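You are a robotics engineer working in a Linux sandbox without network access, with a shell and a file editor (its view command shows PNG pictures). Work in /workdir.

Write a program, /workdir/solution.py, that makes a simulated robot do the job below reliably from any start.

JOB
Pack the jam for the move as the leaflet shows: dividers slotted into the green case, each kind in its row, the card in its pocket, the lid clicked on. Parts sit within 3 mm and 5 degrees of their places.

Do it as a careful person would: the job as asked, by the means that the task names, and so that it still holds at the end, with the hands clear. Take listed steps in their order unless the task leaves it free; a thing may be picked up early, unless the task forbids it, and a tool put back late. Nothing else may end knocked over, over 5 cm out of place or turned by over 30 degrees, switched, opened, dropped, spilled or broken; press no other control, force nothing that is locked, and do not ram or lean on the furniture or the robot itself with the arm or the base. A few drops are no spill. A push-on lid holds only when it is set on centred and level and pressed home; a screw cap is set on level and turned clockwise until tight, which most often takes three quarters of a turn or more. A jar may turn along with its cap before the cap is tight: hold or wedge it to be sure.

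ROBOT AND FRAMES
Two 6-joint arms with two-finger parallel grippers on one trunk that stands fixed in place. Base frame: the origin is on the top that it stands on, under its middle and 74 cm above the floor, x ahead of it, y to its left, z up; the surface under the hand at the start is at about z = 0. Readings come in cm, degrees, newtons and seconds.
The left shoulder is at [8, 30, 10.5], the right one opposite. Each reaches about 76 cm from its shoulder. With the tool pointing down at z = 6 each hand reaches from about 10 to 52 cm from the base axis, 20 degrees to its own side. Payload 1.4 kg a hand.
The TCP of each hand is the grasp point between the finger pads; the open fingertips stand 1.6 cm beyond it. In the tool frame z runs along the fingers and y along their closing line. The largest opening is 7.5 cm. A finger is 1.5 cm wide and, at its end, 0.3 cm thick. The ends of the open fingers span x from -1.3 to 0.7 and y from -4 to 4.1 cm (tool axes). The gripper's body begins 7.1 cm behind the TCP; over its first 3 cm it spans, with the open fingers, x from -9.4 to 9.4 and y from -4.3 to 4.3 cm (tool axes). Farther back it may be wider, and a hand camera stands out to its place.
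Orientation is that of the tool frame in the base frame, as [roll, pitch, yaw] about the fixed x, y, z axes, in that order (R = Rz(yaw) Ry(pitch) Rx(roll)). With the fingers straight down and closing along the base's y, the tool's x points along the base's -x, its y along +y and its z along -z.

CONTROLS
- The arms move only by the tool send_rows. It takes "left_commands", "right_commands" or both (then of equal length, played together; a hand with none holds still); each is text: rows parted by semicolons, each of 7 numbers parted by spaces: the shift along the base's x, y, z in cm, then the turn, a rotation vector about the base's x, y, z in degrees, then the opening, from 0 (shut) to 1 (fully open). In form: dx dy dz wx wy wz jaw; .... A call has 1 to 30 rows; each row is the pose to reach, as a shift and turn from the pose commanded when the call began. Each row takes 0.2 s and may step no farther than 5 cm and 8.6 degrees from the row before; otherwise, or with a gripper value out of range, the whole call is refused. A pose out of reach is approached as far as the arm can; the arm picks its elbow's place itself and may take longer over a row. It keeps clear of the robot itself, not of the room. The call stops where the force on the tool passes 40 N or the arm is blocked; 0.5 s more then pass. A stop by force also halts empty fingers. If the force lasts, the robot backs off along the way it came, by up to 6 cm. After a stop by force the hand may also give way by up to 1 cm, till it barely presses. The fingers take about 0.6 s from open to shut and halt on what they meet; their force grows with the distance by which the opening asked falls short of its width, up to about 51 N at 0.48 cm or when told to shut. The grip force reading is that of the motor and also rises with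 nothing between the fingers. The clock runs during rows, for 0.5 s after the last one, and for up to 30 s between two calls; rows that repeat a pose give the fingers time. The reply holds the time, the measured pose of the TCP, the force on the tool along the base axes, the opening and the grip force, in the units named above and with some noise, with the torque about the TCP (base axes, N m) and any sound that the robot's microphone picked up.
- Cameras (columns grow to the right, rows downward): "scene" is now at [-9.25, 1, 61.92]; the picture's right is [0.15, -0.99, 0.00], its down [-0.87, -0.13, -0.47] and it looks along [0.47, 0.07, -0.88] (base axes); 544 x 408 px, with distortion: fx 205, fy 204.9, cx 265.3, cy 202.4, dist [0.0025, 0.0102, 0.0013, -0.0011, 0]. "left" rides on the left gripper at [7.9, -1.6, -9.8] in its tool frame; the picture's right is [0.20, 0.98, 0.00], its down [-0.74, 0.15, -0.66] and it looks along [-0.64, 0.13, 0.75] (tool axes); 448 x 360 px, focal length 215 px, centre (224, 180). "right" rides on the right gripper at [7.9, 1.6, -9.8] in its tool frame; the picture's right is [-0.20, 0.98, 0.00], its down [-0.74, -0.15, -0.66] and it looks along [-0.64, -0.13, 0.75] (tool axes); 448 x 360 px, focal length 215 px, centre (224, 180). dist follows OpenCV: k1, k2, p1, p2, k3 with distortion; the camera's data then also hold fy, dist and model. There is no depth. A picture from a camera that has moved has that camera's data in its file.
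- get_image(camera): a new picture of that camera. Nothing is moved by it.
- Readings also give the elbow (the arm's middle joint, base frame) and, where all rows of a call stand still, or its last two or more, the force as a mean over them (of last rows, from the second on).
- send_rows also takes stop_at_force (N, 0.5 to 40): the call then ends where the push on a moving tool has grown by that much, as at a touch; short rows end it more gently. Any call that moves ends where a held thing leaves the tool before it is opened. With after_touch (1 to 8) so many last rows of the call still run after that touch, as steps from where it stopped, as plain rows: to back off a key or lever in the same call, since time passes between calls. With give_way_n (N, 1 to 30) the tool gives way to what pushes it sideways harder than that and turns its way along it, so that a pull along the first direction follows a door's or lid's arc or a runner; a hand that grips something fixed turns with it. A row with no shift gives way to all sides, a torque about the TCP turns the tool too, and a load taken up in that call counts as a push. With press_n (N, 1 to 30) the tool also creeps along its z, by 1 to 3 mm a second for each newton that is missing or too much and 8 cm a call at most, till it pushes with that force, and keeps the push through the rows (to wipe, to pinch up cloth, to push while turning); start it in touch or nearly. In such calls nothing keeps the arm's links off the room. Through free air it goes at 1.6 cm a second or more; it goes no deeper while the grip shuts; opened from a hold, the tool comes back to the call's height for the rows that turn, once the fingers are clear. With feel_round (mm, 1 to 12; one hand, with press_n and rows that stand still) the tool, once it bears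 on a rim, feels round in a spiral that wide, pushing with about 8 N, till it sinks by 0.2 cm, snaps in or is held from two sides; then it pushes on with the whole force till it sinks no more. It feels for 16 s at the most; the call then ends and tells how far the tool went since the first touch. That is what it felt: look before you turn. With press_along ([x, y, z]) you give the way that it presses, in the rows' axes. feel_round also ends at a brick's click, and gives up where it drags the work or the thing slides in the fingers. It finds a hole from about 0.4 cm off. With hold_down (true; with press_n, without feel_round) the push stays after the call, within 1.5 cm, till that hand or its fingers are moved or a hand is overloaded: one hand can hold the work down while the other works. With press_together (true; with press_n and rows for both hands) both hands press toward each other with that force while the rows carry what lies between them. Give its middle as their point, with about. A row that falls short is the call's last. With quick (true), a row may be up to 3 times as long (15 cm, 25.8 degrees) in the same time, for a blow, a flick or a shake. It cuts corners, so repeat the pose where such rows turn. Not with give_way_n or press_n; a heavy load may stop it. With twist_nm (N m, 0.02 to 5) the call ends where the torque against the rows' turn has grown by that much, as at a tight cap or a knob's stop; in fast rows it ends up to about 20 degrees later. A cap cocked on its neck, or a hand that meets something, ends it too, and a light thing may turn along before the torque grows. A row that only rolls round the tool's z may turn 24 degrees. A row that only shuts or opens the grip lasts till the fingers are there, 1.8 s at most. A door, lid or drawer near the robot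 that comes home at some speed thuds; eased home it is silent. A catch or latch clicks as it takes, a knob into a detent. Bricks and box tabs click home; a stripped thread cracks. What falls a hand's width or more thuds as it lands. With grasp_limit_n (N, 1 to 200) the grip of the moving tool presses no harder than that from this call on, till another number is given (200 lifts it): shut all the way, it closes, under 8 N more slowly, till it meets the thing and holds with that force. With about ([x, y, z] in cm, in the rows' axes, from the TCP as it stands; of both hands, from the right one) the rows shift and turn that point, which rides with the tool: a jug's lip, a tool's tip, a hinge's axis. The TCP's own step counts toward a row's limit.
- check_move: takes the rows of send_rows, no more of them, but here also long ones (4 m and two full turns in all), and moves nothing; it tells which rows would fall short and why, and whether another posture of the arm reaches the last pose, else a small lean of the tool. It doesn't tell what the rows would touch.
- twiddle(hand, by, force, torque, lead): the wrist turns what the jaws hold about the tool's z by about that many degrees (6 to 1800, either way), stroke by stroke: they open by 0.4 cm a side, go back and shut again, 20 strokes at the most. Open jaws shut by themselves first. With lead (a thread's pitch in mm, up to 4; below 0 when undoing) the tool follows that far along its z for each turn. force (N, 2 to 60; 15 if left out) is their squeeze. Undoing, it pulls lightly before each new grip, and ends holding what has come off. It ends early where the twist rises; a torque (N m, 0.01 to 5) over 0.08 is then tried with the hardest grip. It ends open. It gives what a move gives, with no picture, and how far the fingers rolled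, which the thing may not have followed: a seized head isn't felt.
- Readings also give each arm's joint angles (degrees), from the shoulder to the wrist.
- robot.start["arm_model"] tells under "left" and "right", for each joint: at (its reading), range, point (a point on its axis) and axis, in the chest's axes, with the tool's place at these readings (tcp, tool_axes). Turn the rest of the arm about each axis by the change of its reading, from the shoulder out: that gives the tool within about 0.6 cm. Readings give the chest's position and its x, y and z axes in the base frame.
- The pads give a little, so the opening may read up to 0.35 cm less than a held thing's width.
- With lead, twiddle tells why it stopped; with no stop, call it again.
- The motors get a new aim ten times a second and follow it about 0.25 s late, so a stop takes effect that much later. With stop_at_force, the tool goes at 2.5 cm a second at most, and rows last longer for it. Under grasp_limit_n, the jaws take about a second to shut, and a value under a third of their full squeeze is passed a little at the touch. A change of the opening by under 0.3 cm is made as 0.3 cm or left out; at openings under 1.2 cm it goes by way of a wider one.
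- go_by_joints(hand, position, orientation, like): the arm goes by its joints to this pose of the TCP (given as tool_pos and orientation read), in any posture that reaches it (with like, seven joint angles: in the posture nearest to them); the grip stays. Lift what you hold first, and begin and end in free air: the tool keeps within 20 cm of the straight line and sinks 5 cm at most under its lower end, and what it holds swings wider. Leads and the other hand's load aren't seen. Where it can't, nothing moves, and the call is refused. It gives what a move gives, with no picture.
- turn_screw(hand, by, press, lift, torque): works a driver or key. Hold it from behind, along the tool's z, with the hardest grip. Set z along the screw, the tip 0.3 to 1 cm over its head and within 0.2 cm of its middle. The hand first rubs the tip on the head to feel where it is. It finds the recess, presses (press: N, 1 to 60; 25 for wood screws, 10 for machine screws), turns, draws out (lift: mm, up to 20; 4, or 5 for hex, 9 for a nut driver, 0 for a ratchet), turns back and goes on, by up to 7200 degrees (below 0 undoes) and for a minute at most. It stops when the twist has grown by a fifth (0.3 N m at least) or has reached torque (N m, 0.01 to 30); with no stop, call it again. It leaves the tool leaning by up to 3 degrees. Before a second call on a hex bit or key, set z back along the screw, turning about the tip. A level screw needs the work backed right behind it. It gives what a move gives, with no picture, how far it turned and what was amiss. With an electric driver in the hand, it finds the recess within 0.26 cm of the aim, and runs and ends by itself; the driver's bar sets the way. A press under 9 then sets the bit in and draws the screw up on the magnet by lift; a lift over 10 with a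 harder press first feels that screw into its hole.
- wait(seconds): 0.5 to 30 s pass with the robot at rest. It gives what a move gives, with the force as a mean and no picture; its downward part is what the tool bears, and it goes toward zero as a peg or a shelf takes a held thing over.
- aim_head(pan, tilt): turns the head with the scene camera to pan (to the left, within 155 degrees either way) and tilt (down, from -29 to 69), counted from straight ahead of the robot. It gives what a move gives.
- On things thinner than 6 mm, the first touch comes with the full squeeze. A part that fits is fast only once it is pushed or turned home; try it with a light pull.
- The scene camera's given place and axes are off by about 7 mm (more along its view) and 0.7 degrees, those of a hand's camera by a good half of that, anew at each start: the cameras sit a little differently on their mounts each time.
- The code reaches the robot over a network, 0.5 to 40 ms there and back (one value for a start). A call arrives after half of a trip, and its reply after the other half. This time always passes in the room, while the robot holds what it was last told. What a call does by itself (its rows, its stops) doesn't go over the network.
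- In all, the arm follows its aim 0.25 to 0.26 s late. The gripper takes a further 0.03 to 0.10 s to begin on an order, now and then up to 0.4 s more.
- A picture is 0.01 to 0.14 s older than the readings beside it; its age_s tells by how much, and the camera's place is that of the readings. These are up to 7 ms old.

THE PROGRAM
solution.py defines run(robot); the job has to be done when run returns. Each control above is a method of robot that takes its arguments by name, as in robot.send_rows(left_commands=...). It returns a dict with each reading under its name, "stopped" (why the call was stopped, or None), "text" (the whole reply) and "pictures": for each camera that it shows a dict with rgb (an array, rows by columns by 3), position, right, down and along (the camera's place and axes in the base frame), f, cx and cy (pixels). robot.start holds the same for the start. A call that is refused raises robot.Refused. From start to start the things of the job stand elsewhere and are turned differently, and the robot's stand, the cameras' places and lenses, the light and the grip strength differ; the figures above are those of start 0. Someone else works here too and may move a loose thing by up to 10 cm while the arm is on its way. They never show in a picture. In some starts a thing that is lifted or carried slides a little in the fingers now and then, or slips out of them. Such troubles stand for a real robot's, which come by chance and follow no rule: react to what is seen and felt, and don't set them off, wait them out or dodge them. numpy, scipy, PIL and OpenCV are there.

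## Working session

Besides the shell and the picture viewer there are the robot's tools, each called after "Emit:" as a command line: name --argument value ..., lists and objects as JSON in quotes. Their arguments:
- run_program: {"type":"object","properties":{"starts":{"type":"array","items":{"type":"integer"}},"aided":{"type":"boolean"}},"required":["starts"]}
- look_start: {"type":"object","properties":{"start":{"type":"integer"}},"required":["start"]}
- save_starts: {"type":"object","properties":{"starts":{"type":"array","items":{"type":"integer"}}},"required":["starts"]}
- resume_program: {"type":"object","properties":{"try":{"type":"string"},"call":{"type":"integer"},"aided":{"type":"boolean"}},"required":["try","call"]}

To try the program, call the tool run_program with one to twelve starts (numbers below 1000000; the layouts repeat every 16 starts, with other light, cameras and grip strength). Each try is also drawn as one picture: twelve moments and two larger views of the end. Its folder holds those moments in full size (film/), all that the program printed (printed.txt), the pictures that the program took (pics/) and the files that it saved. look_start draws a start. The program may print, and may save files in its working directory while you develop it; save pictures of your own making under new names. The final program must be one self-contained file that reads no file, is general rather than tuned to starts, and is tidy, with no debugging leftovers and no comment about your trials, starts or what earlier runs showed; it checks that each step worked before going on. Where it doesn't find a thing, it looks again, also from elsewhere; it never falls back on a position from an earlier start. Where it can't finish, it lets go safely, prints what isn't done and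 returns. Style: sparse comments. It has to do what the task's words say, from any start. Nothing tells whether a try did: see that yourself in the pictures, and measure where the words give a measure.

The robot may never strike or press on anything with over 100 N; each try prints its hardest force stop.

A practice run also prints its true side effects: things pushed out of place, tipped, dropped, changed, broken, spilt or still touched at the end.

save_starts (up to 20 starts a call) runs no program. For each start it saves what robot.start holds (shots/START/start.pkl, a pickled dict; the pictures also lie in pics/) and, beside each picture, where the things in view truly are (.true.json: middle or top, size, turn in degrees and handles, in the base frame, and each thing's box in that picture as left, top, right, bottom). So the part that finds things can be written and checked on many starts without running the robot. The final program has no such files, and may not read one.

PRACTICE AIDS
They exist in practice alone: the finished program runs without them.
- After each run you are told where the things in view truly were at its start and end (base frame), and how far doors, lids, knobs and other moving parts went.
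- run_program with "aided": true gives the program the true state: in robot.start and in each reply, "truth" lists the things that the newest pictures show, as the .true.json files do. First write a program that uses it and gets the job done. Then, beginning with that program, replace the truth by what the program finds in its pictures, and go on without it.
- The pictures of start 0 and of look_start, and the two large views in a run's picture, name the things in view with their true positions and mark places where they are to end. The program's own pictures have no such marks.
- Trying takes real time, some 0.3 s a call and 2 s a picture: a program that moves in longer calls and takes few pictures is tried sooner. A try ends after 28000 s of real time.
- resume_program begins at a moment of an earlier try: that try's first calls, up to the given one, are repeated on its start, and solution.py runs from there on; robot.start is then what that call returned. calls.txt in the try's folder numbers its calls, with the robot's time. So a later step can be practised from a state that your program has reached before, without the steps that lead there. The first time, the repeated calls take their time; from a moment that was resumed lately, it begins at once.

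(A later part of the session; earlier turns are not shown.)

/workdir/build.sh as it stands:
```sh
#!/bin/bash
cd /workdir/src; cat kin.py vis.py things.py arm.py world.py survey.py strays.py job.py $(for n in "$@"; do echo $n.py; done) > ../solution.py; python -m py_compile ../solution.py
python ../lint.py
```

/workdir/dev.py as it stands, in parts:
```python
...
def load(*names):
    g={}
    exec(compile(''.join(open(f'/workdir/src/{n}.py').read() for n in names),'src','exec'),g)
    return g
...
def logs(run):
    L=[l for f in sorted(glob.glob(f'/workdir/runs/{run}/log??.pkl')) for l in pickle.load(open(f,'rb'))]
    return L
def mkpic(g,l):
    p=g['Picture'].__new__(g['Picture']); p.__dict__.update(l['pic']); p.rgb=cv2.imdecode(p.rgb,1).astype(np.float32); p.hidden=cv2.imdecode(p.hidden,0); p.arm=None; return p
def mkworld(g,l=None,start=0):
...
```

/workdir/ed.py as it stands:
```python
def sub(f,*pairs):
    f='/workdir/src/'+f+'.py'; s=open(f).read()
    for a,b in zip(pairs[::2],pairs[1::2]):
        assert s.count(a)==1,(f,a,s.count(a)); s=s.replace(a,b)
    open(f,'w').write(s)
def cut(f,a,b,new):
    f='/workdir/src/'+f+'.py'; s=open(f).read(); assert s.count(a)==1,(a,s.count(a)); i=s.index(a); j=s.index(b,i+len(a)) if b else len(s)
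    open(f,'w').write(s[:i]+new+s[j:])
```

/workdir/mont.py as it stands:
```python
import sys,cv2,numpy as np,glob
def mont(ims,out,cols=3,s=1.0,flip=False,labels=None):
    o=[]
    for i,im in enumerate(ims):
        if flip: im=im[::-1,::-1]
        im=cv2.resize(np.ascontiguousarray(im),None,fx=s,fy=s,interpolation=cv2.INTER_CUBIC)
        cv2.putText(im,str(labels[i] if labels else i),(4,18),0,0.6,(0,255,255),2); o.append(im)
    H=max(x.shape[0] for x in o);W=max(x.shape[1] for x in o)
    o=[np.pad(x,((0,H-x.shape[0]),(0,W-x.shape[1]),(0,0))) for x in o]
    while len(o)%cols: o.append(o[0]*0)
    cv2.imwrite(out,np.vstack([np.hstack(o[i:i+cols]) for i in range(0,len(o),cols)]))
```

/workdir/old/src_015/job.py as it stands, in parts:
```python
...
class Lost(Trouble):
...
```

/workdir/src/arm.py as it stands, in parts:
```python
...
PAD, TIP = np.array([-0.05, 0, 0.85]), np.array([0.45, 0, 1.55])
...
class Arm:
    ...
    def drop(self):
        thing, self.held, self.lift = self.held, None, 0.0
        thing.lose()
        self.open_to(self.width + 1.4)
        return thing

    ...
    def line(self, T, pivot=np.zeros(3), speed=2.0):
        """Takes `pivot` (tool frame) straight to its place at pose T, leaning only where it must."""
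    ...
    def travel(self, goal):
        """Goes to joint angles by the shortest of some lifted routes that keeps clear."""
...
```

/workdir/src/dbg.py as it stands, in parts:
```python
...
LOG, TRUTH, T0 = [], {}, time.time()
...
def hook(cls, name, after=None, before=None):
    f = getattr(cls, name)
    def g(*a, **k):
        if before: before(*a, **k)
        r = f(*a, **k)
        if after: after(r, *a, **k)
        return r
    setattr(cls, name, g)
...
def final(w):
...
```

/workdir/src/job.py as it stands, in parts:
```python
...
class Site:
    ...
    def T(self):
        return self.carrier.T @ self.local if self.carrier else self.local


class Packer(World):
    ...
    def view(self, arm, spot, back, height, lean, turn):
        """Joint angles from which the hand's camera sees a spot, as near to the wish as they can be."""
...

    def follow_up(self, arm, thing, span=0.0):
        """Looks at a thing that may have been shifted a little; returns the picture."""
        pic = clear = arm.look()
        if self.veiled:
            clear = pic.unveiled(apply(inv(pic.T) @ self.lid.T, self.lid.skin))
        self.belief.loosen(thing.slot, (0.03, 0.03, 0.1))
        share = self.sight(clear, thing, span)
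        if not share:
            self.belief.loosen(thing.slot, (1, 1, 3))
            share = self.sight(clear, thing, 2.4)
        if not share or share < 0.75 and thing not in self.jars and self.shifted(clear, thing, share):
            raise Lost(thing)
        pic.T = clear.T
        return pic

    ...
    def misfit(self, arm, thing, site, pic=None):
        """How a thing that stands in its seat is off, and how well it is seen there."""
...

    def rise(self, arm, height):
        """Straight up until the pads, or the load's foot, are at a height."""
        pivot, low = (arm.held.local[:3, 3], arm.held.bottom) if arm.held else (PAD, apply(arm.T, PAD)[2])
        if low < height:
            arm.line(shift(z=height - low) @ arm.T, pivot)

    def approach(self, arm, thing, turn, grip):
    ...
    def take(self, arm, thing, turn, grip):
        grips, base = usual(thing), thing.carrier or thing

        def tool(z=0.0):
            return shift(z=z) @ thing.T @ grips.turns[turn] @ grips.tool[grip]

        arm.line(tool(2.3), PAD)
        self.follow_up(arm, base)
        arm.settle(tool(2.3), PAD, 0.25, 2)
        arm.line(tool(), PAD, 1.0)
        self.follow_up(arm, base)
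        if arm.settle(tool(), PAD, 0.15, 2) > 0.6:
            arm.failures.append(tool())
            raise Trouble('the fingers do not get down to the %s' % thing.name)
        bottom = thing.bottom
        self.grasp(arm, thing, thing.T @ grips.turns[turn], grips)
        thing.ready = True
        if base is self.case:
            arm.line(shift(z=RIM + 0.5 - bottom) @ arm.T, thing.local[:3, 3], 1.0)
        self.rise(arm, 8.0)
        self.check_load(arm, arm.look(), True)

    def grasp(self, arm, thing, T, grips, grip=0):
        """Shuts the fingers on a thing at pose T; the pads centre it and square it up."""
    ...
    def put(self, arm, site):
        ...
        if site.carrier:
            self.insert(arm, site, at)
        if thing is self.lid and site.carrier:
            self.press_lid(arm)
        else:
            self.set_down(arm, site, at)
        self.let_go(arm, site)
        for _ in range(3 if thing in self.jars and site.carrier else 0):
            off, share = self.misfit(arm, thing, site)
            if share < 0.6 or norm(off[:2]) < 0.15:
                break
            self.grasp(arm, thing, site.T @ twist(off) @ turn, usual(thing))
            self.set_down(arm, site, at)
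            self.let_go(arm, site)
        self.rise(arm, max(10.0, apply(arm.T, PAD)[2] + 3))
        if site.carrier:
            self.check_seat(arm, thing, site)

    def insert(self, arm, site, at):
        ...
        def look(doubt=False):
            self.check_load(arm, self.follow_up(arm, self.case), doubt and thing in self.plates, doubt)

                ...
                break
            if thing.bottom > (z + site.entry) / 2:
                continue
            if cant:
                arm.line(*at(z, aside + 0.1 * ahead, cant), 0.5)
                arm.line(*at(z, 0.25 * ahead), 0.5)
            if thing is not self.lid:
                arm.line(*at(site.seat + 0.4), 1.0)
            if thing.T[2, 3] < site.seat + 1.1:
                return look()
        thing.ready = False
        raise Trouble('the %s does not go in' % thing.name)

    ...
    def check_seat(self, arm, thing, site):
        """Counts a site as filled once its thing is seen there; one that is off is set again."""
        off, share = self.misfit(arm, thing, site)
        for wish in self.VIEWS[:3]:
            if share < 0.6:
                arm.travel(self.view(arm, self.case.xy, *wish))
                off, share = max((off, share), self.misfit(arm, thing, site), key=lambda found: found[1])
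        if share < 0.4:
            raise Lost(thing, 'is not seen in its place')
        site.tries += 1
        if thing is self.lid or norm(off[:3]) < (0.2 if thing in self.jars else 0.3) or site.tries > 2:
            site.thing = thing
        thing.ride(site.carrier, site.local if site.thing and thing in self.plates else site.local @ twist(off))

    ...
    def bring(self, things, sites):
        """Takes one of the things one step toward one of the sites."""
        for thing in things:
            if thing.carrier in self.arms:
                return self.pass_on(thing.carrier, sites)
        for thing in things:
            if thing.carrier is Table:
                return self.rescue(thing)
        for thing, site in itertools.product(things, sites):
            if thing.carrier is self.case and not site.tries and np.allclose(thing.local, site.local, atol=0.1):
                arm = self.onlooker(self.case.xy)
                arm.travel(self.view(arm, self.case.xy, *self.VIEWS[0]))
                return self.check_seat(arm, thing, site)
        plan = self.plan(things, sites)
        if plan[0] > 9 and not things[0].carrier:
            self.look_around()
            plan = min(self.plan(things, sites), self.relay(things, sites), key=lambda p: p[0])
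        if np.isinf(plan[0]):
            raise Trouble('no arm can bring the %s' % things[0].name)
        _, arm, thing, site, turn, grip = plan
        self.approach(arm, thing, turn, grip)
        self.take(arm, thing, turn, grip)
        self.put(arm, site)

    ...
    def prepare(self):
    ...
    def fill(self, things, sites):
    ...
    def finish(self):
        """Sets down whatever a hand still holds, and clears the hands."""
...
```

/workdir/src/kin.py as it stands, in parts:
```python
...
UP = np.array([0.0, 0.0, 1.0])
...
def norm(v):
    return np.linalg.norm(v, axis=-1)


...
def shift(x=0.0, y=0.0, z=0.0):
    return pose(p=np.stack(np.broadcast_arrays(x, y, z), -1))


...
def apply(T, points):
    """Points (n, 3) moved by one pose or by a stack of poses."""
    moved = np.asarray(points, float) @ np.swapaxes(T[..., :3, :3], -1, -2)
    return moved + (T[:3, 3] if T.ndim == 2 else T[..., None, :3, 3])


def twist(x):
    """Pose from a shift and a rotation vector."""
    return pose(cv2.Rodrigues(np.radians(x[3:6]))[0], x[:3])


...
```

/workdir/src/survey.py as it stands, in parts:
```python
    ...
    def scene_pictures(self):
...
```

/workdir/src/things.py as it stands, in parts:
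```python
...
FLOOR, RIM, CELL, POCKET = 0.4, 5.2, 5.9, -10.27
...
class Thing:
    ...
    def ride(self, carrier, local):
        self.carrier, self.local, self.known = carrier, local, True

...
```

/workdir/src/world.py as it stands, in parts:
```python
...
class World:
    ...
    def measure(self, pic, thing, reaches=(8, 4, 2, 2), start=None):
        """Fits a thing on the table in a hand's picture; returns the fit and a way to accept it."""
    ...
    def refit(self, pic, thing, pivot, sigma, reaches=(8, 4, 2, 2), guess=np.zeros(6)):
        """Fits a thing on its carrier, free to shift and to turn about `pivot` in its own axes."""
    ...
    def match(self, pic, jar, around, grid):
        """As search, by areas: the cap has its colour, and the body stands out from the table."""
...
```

```bash
cd /workdir; grep -h "DONE .*divider\|DONE card" runs/0[34]*/debug.txt | python -c "
import sys,re,numpy as np
rows=[]
for l in sys.stdin:
    m=re.match(r' DONE (.*?) \[(.*?)\] ([\d.]+)\s+\| true \[(.*?)\] err \[(.*?)\] yaw (\S+) tilt (\S+)/',l)
    if not m: continue
    off=np.array(m[2].split(),float); rows.append((m[1],np.linalg.norm(off[:3]),off,float(m[3]),np.array(m[4].split(),float),np.array(m[5].split(),float),m[7]))
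for n in ('white divider','blue divider','card'):
    r=[x for x in rows if x[0]==n]; print(n,len(r),np.percentile([x[1] for x in r],[50,90,99,100]).round(2))
    for x in sorted(r,key=lambda x:-x[1])[:8]: print('   ',x[2],x[3],x[4],x[5],x[6])
    print('  true worst', sorted([round(float(np.linalg.norm(x[5])),2) for x in r])[-6:])
"; cat show.py | head -30
```

```text
white divider 91 [0.03 0.06 0.22 0.32]
    [-0.   -0.31  0.06 -4.17 -0.09 -0.15] 0.97 [-0.06  3.    2.6 ] [-0.06  0.05  0.  ] 0.0
    [ 0.   -0.21  0.03 -2.75 -0.05  0.09] 0.97 [ 0.04 -3.    2.6 ] [ 0.04 -0.05  0.  ] 0.0
    [-0.   -0.16 -0.   -1.98 -0.07  0.  ] 0.9 [0.04 2.9  2.6 ] [ 0.04 -0.05  0.  ] 0.0
    [-0.09 -0.02 -0.03 -0.07 -0.53 -0.06] 0.91 [0.09 2.92 2.6 ] [ 0.09 -0.03  0.  ] 0.0
    [-0.    0.09  0.03  1.16 -0.05  0.08] 0.95 [-0.01  2.94  2.6 ] [-0.01 -0.01  0.  ] 0.0
    [ 0.    0.09 -0.    1.08  0.05 -0.01] 0.74 [-0.01 -2.91  2.6 ] [-0.01  0.04  0.  ] 0.0
    [0.   0.08 0.03 0.96 0.02 0.  ] 0.7 [-0.04  3.    2.6 ] [-0.04  0.05  0.  ] 0.0
    [-0.    0.03  0.06  0.03  0.02  0.13] 0.85 [-0.1 -2.9  2.6] [-0.1   0.05  0.  ] 0.0
  true worst [0.13, 0.14, 0.17, 0.17, 0.2, 0.22]
blue divider 90 [0.04 0.05 0.07 0.08]
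    [ 0.   -0.08 -0.02  0.28 -0.07  0.1 ] 0.97 [-2.9  0.   2.6] [0.05 0.   0.  ] 0.0
    [ 0.07 -0.02  0.    0.05  0.36  0.02] 0.85 [-2.9   0.18  2.6 ] [0.05 0.18 0.  ] 0.0
    [-0.   -0.07 -0.01 -0.31 -0.1   0.02] 0.89 [-2.91 -0.05  2.6 ] [ 0.04 -0.05  0.  ] 0.0
    [-0.    0.06  0.01  0.49  0.09 -0.08] 0.71 [2.91 0.05 2.6 ] [-0.04  0.05  0.  ] 0.0
    [-0.    0.06  0.01  1.11  0.01  0.14] 0.81 [-2.89  0.05  2.6 ] [0.06 0.05 0.  ] 0.0
    [-0.    0.   -0.06  0.05  0.    0.18] 0.98 [-3.   0.   2.6] [-0.05 -0.    0.  ] 0.0
    [ 0.   -0.05 -0.03  0.08 -0.01  0.18] 0.94 [-2.9  0.1  2.6] [0.05 0.1  0.  ] 0.0
    [-0.    0.05 -0.03  0.44 -0.02  0.06] 0.84 [-3.01 -0.05  2.6 ] [-0.06 -0.05  0.  ] 0.0
  true worst [0.13, 0.16, 0.16, 0.18, 0.19, 0.21]
card 46 [0.09 0.14 0.17 0.18]
    [ 0.05  0.08 -0.15 -0.35  0.04 -0.22] 0.83 [ -0.04 -10.2    3.8 ] [-0.04  0.07  0.  ] 0.0
    [ 0.02  0.06 -0.14  0.4   0.01 -0.3 ] 0.95 [ -0.  -10.2   3.8] [-0.    0.07  0.  ] 0.0
    [ 0.01  0.01 -0.15 -0.01  0.19 -0.16] 0.8 [ -0.07 -10.15   3.8 ] [-0.07  0.12  0.  ] 0.0
    [-0.    0.01 -0.15 -0.34  0.37 -0.38] 0.92 [ -0.  -10.2   3.8] [-0.    0.07  0.  ] 1.0
    [-0.03 -0.04 -0.13  0.22 -0.09  0.22] 0.78 [ -0.09 -10.33   3.8 ] [-0.09 -0.06  0.  ] 0.0
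    [ 0.    0.05 -0.13 -1.58  0.11 -0.04] 0.7 [  0.  -10.2   3.8] [0.   0.07 0.  ] 2.0
    [ 0.    0.04 -0.12  0.12 -0.04 -0.22] 0.88 [  0.  -10.2   3.8] [0.   0.07 0.  ] 0.0
    [-0.01  0.03 -0.12  0.17  0.05  0.14] 0.86 [ -0.03 -10.2    3.8 ] [-0.03  0.07  0.  ] 0.0
  true worst [0.17, 0.17, 0.17, 0.18, 0.22, 0.23]
from dev import *
g=load('kin','vis','things','arm','world','survey','strays','job','dbg'); globals().update(g)
ims=[];lab=[]
for a in sys.argv[1:]:
    r,ns=a.split(':'); L=logs(r)
    for n in map(int,ns.split(',')):
        l=min(L,key=lambda l:abs(l['n']-n)); w=mkworld(g,l); p=mkpic(g,l); im=canvas(p,1.25)
        for th in w.present():
            if th is not w.rack and apply(inv(p.T),th.T[:3,3])[2]>3 and (l['tag']=='scene' or norm(th.xy-p.T[:2,3])<22):
                for s in th.shapes:
                    for k,P,N in s.outline(p,inv(p.T)@th.T,True)[:1]: dots(im,p.pixels(apply(th.T,P[::2])),(255,0,255) if th.name!='fig jar' else (0,255,255),1.25,.8)
        ims.append(im if l['tag']=='scene' else im[:360]); lab.append(f"{r[4:]} {l['n']}")
mont(ims,'v/a.png',3,1,labels=lab)
```

```bash
cd /workdir
cat > t70.py <<'E'
from dev import *
import numpy as np, sys
g=load('kin','vis','things','arm','world','survey','strays','job')
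np.set_printoptions(precision=2,suppress=True,linewidth=200)
L=logs('044_start76')
for l in L:
    if l['n'] in (93,98,104,108,114,118):
        w=mkworld(g,l); p=mkpic(g,l); p.arm=w.arms[l['tag']=='right']; w.belief.P*=1e-4
        f=w.measure(p,w.case)[0]; print(l['n'],l['tag'],f.share,f.count,f.sought)
E
python t70.py; python show.py 044_start76:98,108,114; grep -n "self.share\|self.sought\|self.count" src/vis.py; grep -n "self.rise(" src/*.py
```

```text
93 right 0.9020979020979021 129 143
98 right 0.8470149253731343 227 268
104 left 0.8023255813953488 207 258
108 left 0.7237569060773481 131 181
114 left 0.04819277108433735 8 166
118 left 0.01775147928994083 3 169
161:        self.cov, self.share, self.count, self.sought = prior, 0.0, 0, 0
165:                self.share, self.count = 0.0, 0
184:            self.share, self.count, self.sought = good.mean(), good.sum(), len(good)
src/job.py:468:        self.rise(arm, 8.0)
src/job.py:510:        self.rise(arm, 8.0)
src/job.py:572:        self.rise(arm, max(10.0, apply(arm.T, PAD)[2] + 3))
src/job.py:755:                    self.rise(arm, 9.0 if arm.held else 12.5)
src/job.py:819:                self.rise(arm, 10.0)
```

View /workdir/v/a.png

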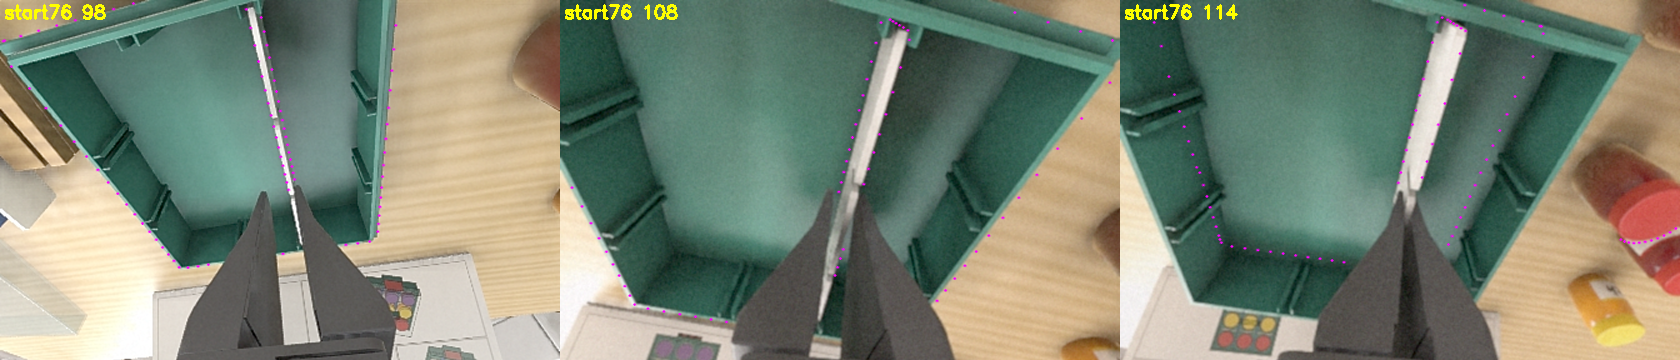

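```bash
cd /workdir; python - <<'E'
from ed import *
sub('job', '''    def rise(self, arm, height):
        """Straight up until the pads, or the load's foot, are at a height."""
        pivot, low = (arm.held.local[:3, 3], arm.held.bottom) if arm.held else (PAD, apply(arm.T, PAD)[2])
        if low < height:
            arm.line(shift(z=height - low) @ arm.T, pivot)
''', '''    def draw_out(self, arm):
        """Lifts a load that is in the case clear of it; if the case comes along, sets both back and lets go."""
        thing, start, pivot = arm.held, arm.T, arm.held.local[:3, 3]
        if not self.case.known or thing.bottom > RIM - 0.7 or norm(thing.xy - self.case.xy) > 11:
            return
        arm.line(shift(z=RIM + 0.5 - thing.bottom) @ start, pivot, 1.0)
        fit = thing in self.plates and self.measure(arm.look(), self.case)[0]
        if fit and fit.sought > 40 and fit.share < 0.25:
            arm.line(start, pivot, 0.5)
            arm.drop()
            self.rise(arm, 10.0)
            raise Lost(thing, 'sticks in the case')

    def rise(self, arm, height):
        """Straight up until the pads, or the load's foot, are at a height."""
        if arm.held:
            self.draw_out(arm)
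        pivot, low = (arm.held.local[:3, 3], arm.held.bottom) if arm.held else (PAD, apply(arm.T, PAD)[2])
        if low < height:
            arm.line(shift(z=height - low) @ arm.T, pivot)
''',
'''        bottom = thing.bottom
        self.grasp(arm, thing, thing.T @ grips.turns[turn], grips)
        thing.ready = True
        if base is self.case:
            arm.line(shift(z=RIM + 0.5 - bottom) @ arm.T, thing.local[:3, 3], 1.0)
''', '''        self.grasp(arm, thing, thing.T @ grips.turns[turn], grips)
        thing.ready = True
''',
'''            if thing.T[2, 3] < site.seat + 1.1:
                return look()
''', '''            if thing.T[2, 3] < site.seat + 1.1:
                return look()
            self.draw_out(arm)
''',
'''        off, share = self.misfit(arm, thing, site)
        for wish in self.VIEWS[:3]:
            if share < 0.6:
                arm.travel(self.view(arm, self.case.xy, *wish))
                off, share = max((off, share), self.misfit(arm, thing, site), key=lambda found: found[1])
''', '''        def amiss(off):
            most = np.inf if thing is self.lid else 0.2 if thing in self.jars else 0.3
            return norm(apply(twist(off), thing.middle) - thing.middle) > most

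        off, share = self.misfit(arm, thing, site)
        for wish in self.VIEWS[:3]:
            if share < 0.6 or thing in self.plates and amiss(off):
                arm.travel(self.view(arm, self.case.xy, *wish))
                off, share = max((off, share), self.misfit(arm, thing, site),
                                 key=lambda found: found[1] - 0.25 * amiss(found[0]) * (thing in self.plates))
''',
'''        if thing is self.lid or norm(off[:3]) < (0.2 if thing in self.jars else 0.3) or site.tries > 2:
''', '''        if not amiss(off) or site.tries > 2:
''',
"            if thing.carrier is self.case and not site.tries and np.allclose(thing.local, site.local, atol=0.1):",
"            if thing.carrier is self.case and np.allclose(thing.local, site.local, atol=0.1):")
E
cat src/ex10.py src/ex11.py; sed -n '/def finish/,$p' src/job.py
```

```text
# fake drops: each thing named in CHANCE falls once, some rows after its first grasp
FUSE, DONE, RNG = [None], set(), [None]
def light(r, w, arm, thing, *a):
    RNG[0] = RNG[0] or np.random.default_rng(int(abs(w.robot.start['left_force'][0] * 1e3 + w.robot.start['right_tool_pos'][2] * 1e4)) + SEED)
    FUSE[0] = None
    if id(thing) not in DONE and thing.name in CHANCE:
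        DONE.add(id(thing))
        if RNG[0].random() < CHANCE[thing.name]: FUSE[0] = int(RNG[0].uniform(3, 9) if RNG[0].random() < ROWS[0] else RNG[0].uniform(9, ROWS[1]))
hook(Packer, 'grasp', light)
plain_send = Arm.send
def send(a, path, lift=None):
    k = FUSE[0]
    if k is None or not a.held or lift is not None: return plain_send(a, path, lift)
    if k >= len(path):
        FUSE[0] -= len(path); return plain_send(a, path)
    FUSE[0] = None
    if k > 16: plain_send(a, path[:k - 16]); path, k = path[k - 16:], 16
    rest, path, held, jaw = path[k + 3:], path[:k + 3], a.held, (a.held_width + 1.2) / 7.5
    a.jaw, a.held = np.where(np.arange(len(path)) < k, 0, jaw), None
    plain_send(a, path); a.open_to(jaw * 7.5); a.open_to(0); a.held = held
    if a.width > 0.1: print('FAKE slid', a.world.robot.n); return plain_send(a, rest) if len(rest) else None
    raise Lost(a.drop(), 'FAKE fell')
Arm.send = send
def body(w):
    steps = [s for s in w.steps() if s[0][0].name not in SKIP]
    try:
        w.prepare()
        for s in steps:
            try: w.fill(*s)
            except Trouble as e:
                print('GIVE UP', e); w.finish()
                for t in s[0]:
                    if t.carrier is Table or not t.known: t.known = t.seen = False; t.carrier = None
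    except (Trouble, w.robot.Refused) as e: print('GIVE UP', e)
    finally:
        w.finish(); w.scene_pictures(); final(w)
PLATES = ['white divider', 'blue divider', 'card']
CHANCE, ROWS, SEED, SKIP = {**dict.fromkeys(KINDS, 0.25), 'lid': 0.6, **dict.fromkeys(PLATES, 0.15)}, (0.7, 16), 3, []
    def finish(self):
        """Sets down whatever a hand still holds, and clears the hands."""
        for arm in self.arms:
            with contextlib.suppress(Trouble, self.robot.Refused):
                stopover = arm.held and self.stopover_for_load(arm, [])
                if stopover:
                    self.put(arm, stopover)
            with contextlib.suppress(Trouble, self.robot.Refused):
                if arm.held:
                    arm.line(shift(z=-arm.held.bottom) @ arm.T, PAD, 0.5)
                    arm.drop()
                self.rise(arm, 10.0)
                arm.park()


def run(robot):
    packer = Packer(robot)
    steps = list(packer.steps())
    try:
        packer.pack(steps)
    except (Trouble, robot.Refused) as trouble:
        missing = [things[0].name for things, sites in steps for site in sites if not site.thing]
        print('Stopped: %s. Not in place: %s.' % (trouble, ', '.join(missing)))
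    finally:
        packer.finish()
```

```bash
cd /workdir; cat > t70.py <<'E'
from dev import *
import numpy as np, sys
g=load('kin','vis','things','arm','world','survey','strays','job')
np.set_printoptions(precision=2,suppress=True,linewidth=200)
def shares(w,p):
    fs=[w.refit(p,w.case,np.zeros(3),(0.5,0.5,0.4,2,2,2),(20,12,6,3,2,2),np.eye(6)[2]*z)[0] for z in (0,1.5,3,4.5)]
    return np.array([f.share for f in fs]), np.array([z+f.x[2] for z,f in zip((0,1.5,3,4.5),fs)])
for run,ns in (('044_start76',(78,81,86,114,118)),('044_start78',None)):
  for l in logs(run):
    if l['tag']=='scene': continue
    w=mkworld(g,l); a=w.arms[l['tag']=='right']
    if (ns and l['n'] in ns) or (not ns and a.held in w.plates and a.held.bottom>4.5 and np.linalg.norm(a.held.xy-w.case.xy)<11):
        p=mkpic(g,l); p.arm=a
        print(l['n'],a.held.name,*shares(w,p),flush=True)
E
python t70.py
```

```text
78 white divider [0.95 0.95 0.46 0.42] [-0.06 -0.05  2.4   3.76]
81 white divider [0.94 0.94 0.48 0.44] [0.02 0.03 1.88 3.83]
86 white divider [0.91 0.9  0.49 0.44] [-0.01 -0.01  1.83  3.86]
114 white divider [0.05 0.12 0.39 0.48] [-0.01  1.77  4.15  4.94]
118 white divider [0.08 0.15 0.14 0.87] [1.69 2.23 2.89 6.2 ]
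80 white divider [0.91 0.91 0.65 0.19] [-0.08 -0.07  1.02  4.85]
83 white divider [0.88 0.88 0.19 0.19] [0.02 0.03 3.33 4.87]
88 white divider [0.88 0.88 0.2  0.19] [-0.01 -0.01  3.54  4.55]
112 white divider [0.93 0.93 0.93 0.19] [0.13 0.13 0.13 4.02]
115 white divider [0.93 0.93 0.26 0.1 ] [0.1  0.1  2.13 4.32]
119 white divider [0.94 0.94 0.24 0.21] [0.04 0.05 2.29 5.08]
143 blue divider [0.95 0.95 0.23 0.19] [-0.02 -0.02  2.92  5.16]
146 blue divider [0.94 0.94 0.18 0.17] [0.02 0.02 4.29 4.72]
151 blue divider [0.92 0.93 0.13 0.18] [0.03 0.03 3.81 4.74]
175 blue divider [0.94 0.94 0.23 0.22] [0.02 0.02 2.23 3.6 ]
178 blue divider [0.88 0.88 0.23 0.22] [0.04 0.04 2.22 5.11]
183 blue divider [0.92 0.91 0.21 0.35] [-0.01 -0.01  2.31  4.1 ]
206 card [0.88 0.88 0.88 0.24] [0.22 0.23 0.25 5.49]
```

```bash
cd /workdir; python - <<'E'
from ed import *
sub('job', '''        fit = thing in self.plates and self.measure(arm.look(), self.case)[0]
        if fit and fit.sought > 40 and fit.share < 0.25:
''', '''        if thing in self.plates and self.case_lifted(arm.look()):
''',
'''    def follow_up(self, arm, thing, span=0.0):
''', '''    def case_lifted(self, pic):
        shares = [self.refit(pic, self.case, np.zeros(3), (0.5, 0.5, 0.4, 2, 2, 2), (20, 12, 6, 3, 2, 2),
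                             np.r_[0, 0, z, 0, 0, 0])[0].share for z in np.arange(0, 6.1, 1.5)]
        return max(shares) > shares[0] + 0.25

    def follow_up(self, arm, thing, span=0.0):
''')
E
cat > src/ex14.py <<'E'
# fakes: the case is first believed 9 cm off; every plate is judged off once (tilted as on start 76 for the first)
plain_find = World.find_case
def find_case(w, pictures):
    plain_find(w, pictures)
    if 'moved' not in TRUTH:
        TRUTH['moved'] = 1; w.belief.x[w.case.slot[:2]] += (-3, 8.5)
World.find_case = find_case
plain_check = Packer.check_seat
def check_seat(w, arm, thing, site):
    plain_check(w, arm, thing, site)
    if thing in w.plates and site.tries == 1:
        site.thing = None; k = w.plates.index(thing)
        thing.ride(w.case, site.local @ twist(np.array([0, -0.31, 0.06, -4.2, 0, 0]) * (1 if k in (0, 2) else 0.4)))
        print('FAKE off', w.robot.n, thing.name)
Packer.check_seat = check_seat
hook(Packer, 'case_lifted', lambda r, w, p: print('LIFTED', p.n, r, [t['centre'] for t in TRUTH['now'] or [] if t['name'] == 'jam case']))
def body(w):
    steps = list(w.steps())
    try:
        w.prepare()
        for s in steps[:5]: w.fill(*s)
    except (Trouble, w.robot.Refused) as e: print('GIVE UP', e)
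    finally:
        w.finish(); w.scene_pictures(); final(w)
E
./build.sh dbg ex6 ex14
```

```text
ATTR? w sum 288
```

Emit:
run_program --starts '[76,79]' --aided true

```text
start 76: the program ran to its end; ended at 581 s after 408 calls; force stops 0; side effects: none; picture: runs/045_start76/film.png
truly, at the start (base frame, cm): jam case middle [30.8, -1.0, 2.6], turned -1.0 degrees; white divider middle [23.4, -15.0, 3.0], turned 175.0 degrees; blue divider middle [22.9, -20.9, 3.0], turned 175.0 degrees; white divider middle [23.2, -17.9, 3.0], turned 175.0 degrees; blue divider middle [22.6, -23.9, 3.0], turned 175.0 degrees; fragile card middle [22.3, -26.9, 4.2], turned 175.0 degrees; cherry jam jar middle [29.4, 21.0, 3.4], turned 129.0 degrees; cherry jam jar middle [18.3, 18.6, 3.4], turned -166.0 degrees; cherry jam jar middle [34.5, 29.4, 3.4], turned -64.0 degrees; peach jam jar middle [43.7, 29.7, 3.4], turned -126.0 degrees; peach jam jar middle [19.9, 26.3, 3.4], turned 78.0 degrees; peach jam jar middle [33.5, 38.4, 3.4], turned -8.0 degrees; fig jam jar middle [24.5, 48.6, 3.4], turned 90.0 degrees; fig jam jar middle [19.0, 37.9, 3.4], turned 179.0 degrees; fig jam jar middle [37.3, 48.9, 3.4], turned -77.0 degrees; clear lid middle [42.5, -41.5, 2.8], turned -13.0 degrees
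truly, at the end (base frame, cm): jam case middle [30.6, -0.5, 2.6], turned -1.0 degrees; white divider middle [30.6, 3.1, 2.6], turned 179.0 degrees; blue divider middle [33.5, 0.1, 2.6], turned -91.0 degrees; white divider middle [30.5, -2.8, 2.6], turned 179.0 degrees; blue divider middle [27.6, 0.2, 2.6], turned -91.0 degrees; fragile card middle [30.4, -10.2, 3.8], turned 179.0 degrees; cherry jam jar middle [29.4, 21.0, 3.4], turned 129.0 degrees; cherry jam jar middle [18.3, 18.6, 3.4], turned -166.0 degrees; cherry jam jar middle [34.5, 29.4, 3.4], turned -64.0 degrees; peach jam jar middle [43.7, 29.7, 3.4], turned -126.0 degrees; peach jam jar middle [19.9, 26.3, 3.4], turned 78.0 degrees; peach jam jar middle [33.5, 38.4, 3.4], turned -8.0 degrees; fig jam jar middle [24.5, 48.6, 3.4], turned 90.0 degrees; fig jam jar middle [19.0, 37.9, 3.4], turned 179.0 degrees; fig jam jar middle [37.3, 48.9, 3.4], turned -77.0 degrees; clear lid middle [50.2, -43.1, 2.8], turned -15.0 degrees
FINAL  w8 b8 w8 b8 f3 cj1506 cj1242 cj2360 pj2984 pj2602 pj3841 fj5430 fj4350 fj5481 c4764
 1 drops 1 troubles
END t=581/686

start 79: the program ran to its end; ended at 613 s after 423 calls; force stops 0; side effects: none; picture: runs/045_start79/film.png
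truly, at the start (base frame, cm): jam case middle [36.0, 2.5, 2.6], turned -105.0 degrees; white divider middle [37.6, -13.8, 3.0], turned 173.0 degrees; blue divider middle [36.9, -19.8, 3.0], turned 173.0 degrees; white divider middle [37.3, -16.8, 3.0], turned 173.0 degrees; blue divider middle [36.5, -22.7, 3.0], turned 173.0 degrees; fragile card middle [36.2, -25.7, 4.2], turned 173.0 degrees; cherry jam jar middle [17.5, 2.9, 3.4], turned 113.0 degrees; cherry jam jar middle [37.2, 39.7, 3.4], turned -3.0 degrees; peach jam jar middle [42.6, 19.8, 3.4], turned 165.0 degrees; peach jam jar middle [42.1, 28.3, 3.4], turned 162.0 degrees; peach jam jar middle [38.9, 48.5, 3.4], turned 147.0 degrees; fig jam jar middle [14.4, 17.0, 3.4], turned 89.0 degrees; fig jam jar middle [20.3, 31.6, 3.4], turned 20.0 degrees; fig jam jar middle [29.0, 23.9, 3.4], turned -33.0 degrees; clear lid middle [43.0, -42.2, 2.8], turned -66.0 degrees; slotted block middle [36.9, -19.8, 1.1], turned -97.0 degrees
truly, at the end (base frame, cm): jam case middle [35.6, 2.0, 2.6], turned -107.0 degrees; white divider middle [39.0, 1.0, 2.6], turned -106.0 degrees; blue divider middle [35.3, -1.0, 2.6], turned 163.0 degrees; white divider middle [33.3, 2.7, 2.6], turned -106.0 degrees; blue divider middle [37.0, 4.6, 2.6], turned -17.0 degrees; fragile card middle [26.2, 4.7, 3.8], turned -107.0 degrees; cherry jam jar middle [24.2, 42.5, 3.4], turned 117.0 degrees; cherry jam jar middle [17.5, 2.9, 3.4], turned 113.0 degrees; cherry jam jar middle [37.2, 39.7, 3.4], turned -3.0 degrees; peach jam jar middle [42.6, 19.8, 3.4], turned 165.0 degrees; peach jam jar middle [42.1, 28.3, 3.4], turned 162.0 degrees; peach jam jar middle [38.9, 48.5, 3.4], turned 147.0 degrees; fig jam jar middle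 [14.4, 17.0, 3.4], turned 89.0 degrees; fig jam jar middle [20.3, 31.6, 3.4], turned 20.0 degrees; fig jam jar middle [29.0, 23.9, 3.4], turned -33.0 degrees; clear lid middle [43.0, -42.2, 2.8], turned -66.0 degrees
FINAL  w4 b1 w5 b6 f18 cj2925 cj2412 cj1604 pj168 pj323 pj1119 fj1949 fj1799 fj754 c4477
 1 drops 1 troubles
END t=613/740
```

```bash
cd /workdir; for s in 76 79; do cut -c1-170 runs/045_start$s/brief.txt; grep "SEEK case\|SURVEY" runs/045_start$s/debug.txt; done; grep -v arrive runs/045_start76/debug.txt | head -30 | cut -c1-110
```

```text
FAKE off 117 white divider
LIFTED 131 True [[30.6, -0.6, 5.9]]
drop from [31.18  3.29  0.75]
DROP 133 left white divider [31.2   3.39  0.  ] pad [30.31  2.95  3.95]
TROUBLE 134 the white divider sticks in the case
LOCATED 154 white divider (array([31.4,  3.1,  2.6]), array([0., 0., 1.]), 'case') | true [-0.75  0.04  0.  ] tilt 0/0
FAKE off 185 white divider
LIFTED 195 False [[30.6, -0.5, 2.6]]
FAKE off 240 blue divider
LIFTED 254 False [[30.5, -0.5, 2.6]]
FAKE off 303 blue divider
LIFTED 316 False [[30.6, -0.5, 2.6]]
FAKE off 371 card
LIFTED 381 False [[30.6, -0.5, 2.6]]
FINAL  w8 b8 w8 b8 f3 cj1506 cj1242 cj2360 pj2984 pj2602 pj3841 fj5430 fj4350 fj5481 c4764
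 SEEK case 0.00 True [29.12 -0.33 -1.03]
 SEEK case 0.00 True [29.11 -0.33 -1.02]
 SEEK case 0.00 True [29.11 -0.33 -1.03]
 SEEK case 0.00 True [29.13 -0.33 -0.94]
 SEEK case 0.00 True [29.12 -0.34 -1.02]
FAKE off 121 white divider
LIFTED 131 True [[36.0, 2.1, 5.8]]
drop from [40.01  0.69  1.38]
DROP 133 right white divider [40.14  0.67  0.  ] pad [39.89 -0.22  3.99]
TROUBLE 134 the white divider sticks in the case
LOCATED 154 white divider (array([40.4,  0.9,  2.6]), array([0., 0., 1.]), 'case') | true [-1.16 -0.01  0.  ] tilt 0/0
FAKE off 189 white divider
LIFTED 201 False [[35.8, 1.9, 2.6]]
FAKE off 246 blue divider
LIFTED 259 False [[35.6, 2.0, 2.6]]
FAKE off 314 blue divider
LIFTED 327 False [[35.6, 2.0, 2.6]]
FAKE off 380 card
LIFTED 393 False [[35.6, 2.0, 2.6]]
FINAL  w4 b1 w5 b6 f18 cj2925 cj2412 cj1604 pj168 pj323 pj1119 fj1949 fj1799 fj754 c4477
 SEEK case 0.00 True [36.06  2.1  75.63]
 SEEK case 0.00 True [  36.13    2.23 -104.19]
 SEEK case 0.00 True [  36.12    2.22 -104.15]
 SEEK case 0.00 True [  36.14    2.22 -104.55]
 SEEK case 0.00 True [  36.11    2.17 -104.37]
 SEEK case 0.00 True [29.12 -0.33 -1.03]
  23 see case [-0.07  0.22 -0.37  1.84  1.38  0.05] [ 0.01 -0.03  0.03] 0.01/2
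  23 see case [-3.64  1.54  1.65  6.64  3.02  2.49] [ 0.69 -0.2  -2.16] 0.24/44
  25 see case [ 0.49 -0.17 -0.88  0.61  1.59  2.01] [ 0.02  0.01 -0.66] 0.04/7
  25 see case [-2.53  5.44  3.88  1.55  7.88  4.86] [ 0.48 -0.88 -1.44] 0.49/88
  27 see case [-0.24 -0.46  1.22 -2.2  -1.1  -0.59] [0.   0.05 0.01] 0.02/4
  27 see case [-3.27  0.01  0.58 -0.57  1.59  0.33] [ 0.83 -0.08 -3.39] 0.27/48
  29 see case [-0.44 -0.18 -0.13  0.74  0.24 -2.68] [0.01 0.02 0.66] 0.03/3
  29 see case [-3.77  5.1   0.47  1.82  1.22  2.04] [ 1.14 -1.33 -0.54] 0.64/92
  31 see case [-0.55 -0.18 -0.05  1.26 -0.13  0.05] [-0.26 -0.45 -1.18] 0.42/77
  31 see case [-0.3  -1.96 -0.71  3.51 -1.82  3.69] [ 0.95 -1.97  2.11] 0.68/137
  33 see case [ 1.47 -0.47 -0.97 -1.94  1.25 -2.51] [ 0.8  -1.18 -1.05] 0.48/78
  33 see case [ 1.91 -0.89 -1.37 -2.13  1.81 -1.66] [ 1.35 -1.33  0.58] 0.64/101
  35 see case [ 0.3  -0.95 -0.49 -1.01  0.42 -2.53] [ 0.46 -0.8  -3.46] 0.66/110
 SEEK case 0.00 True [29.11 -0.33 -1.02]
 SEEK case 0.00 True [29.11 -0.33 -1.03]
  46 see case [ 0.29 -0.11 -0.04 -1.09  0.35  2.7 ] [ 0.02 -0.   -0.84] 0.44/78
  46 see case [-1.72 -0.39 -0.05 -1.16  0.38  2.08] [ 0.65 -0.5  -1.52] 0.89/167
  48 see case [ 0.06  0.01 -0.01  0.15  0.17 -0.26] [ 0.04 -0.06 -0.22] 0.82/131
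  50 see case [ 0.37 -0.31  0.09 -0.2  -0.19  0.56] [ 0.13 -0.27  0.43] 0.81/135
  52 see case [ 0.19  0.14  0.    0.15 -0.32 -0.26] [ 0.09  0.07 -0.38] 0.88/100
  54 see case [ 0.03  0.01 -0.05 -0.03 -0.08  0.11] [ 0.01  0.06 -0.02] 0.96/145
  56 see case [ 0.1  -0.14 -0.11  0.15 -0.    0.04] [ 0.14 -0.12 -0.01] 0.89/142
  58 see case [ 0.04 -0.01 -0.1   0.15 -0.04  0.12] [ 0.04  0.01 -0.08] 0.79/135
 SEEK case 0.00 True [29.13 -0.33 -0.94]
  69 see case [ 0.54 -0.32 -0.18  2.91  3.77 -1.93] [0.04 0.06 0.1 ] 0.57/105
  69 see case [-0.54 -0.12 -0.28  3.29  0.54 -0.33] [0.6  0.5  1.11] 0.78/145
  71 see case [ 0.22  0.12 -0.07 -0.08 -0.23  0.18] [0.19 0.06 0.3 ] 0.81/130
  73 see case [ 0.33  0.32 -0.04  0.04  0.11  0.24] [0.28 0.12 0.48] 0.78/131
  75 see case [ 0.13  0.01  0.03  0.14 -0.36  0.2 ] [0.05 0.01 0.08] 0.85/114
```

```bash
cd /workdir; rm -rf old/src_046; cp -r src old/src_046; ./build.sh dbg ex6; df -h /workdir | tail -1; du -sh runs
```

```text
ATTR? w sum 288
/dev/vda        252G   15G   67G  18% /
12G	runs
```

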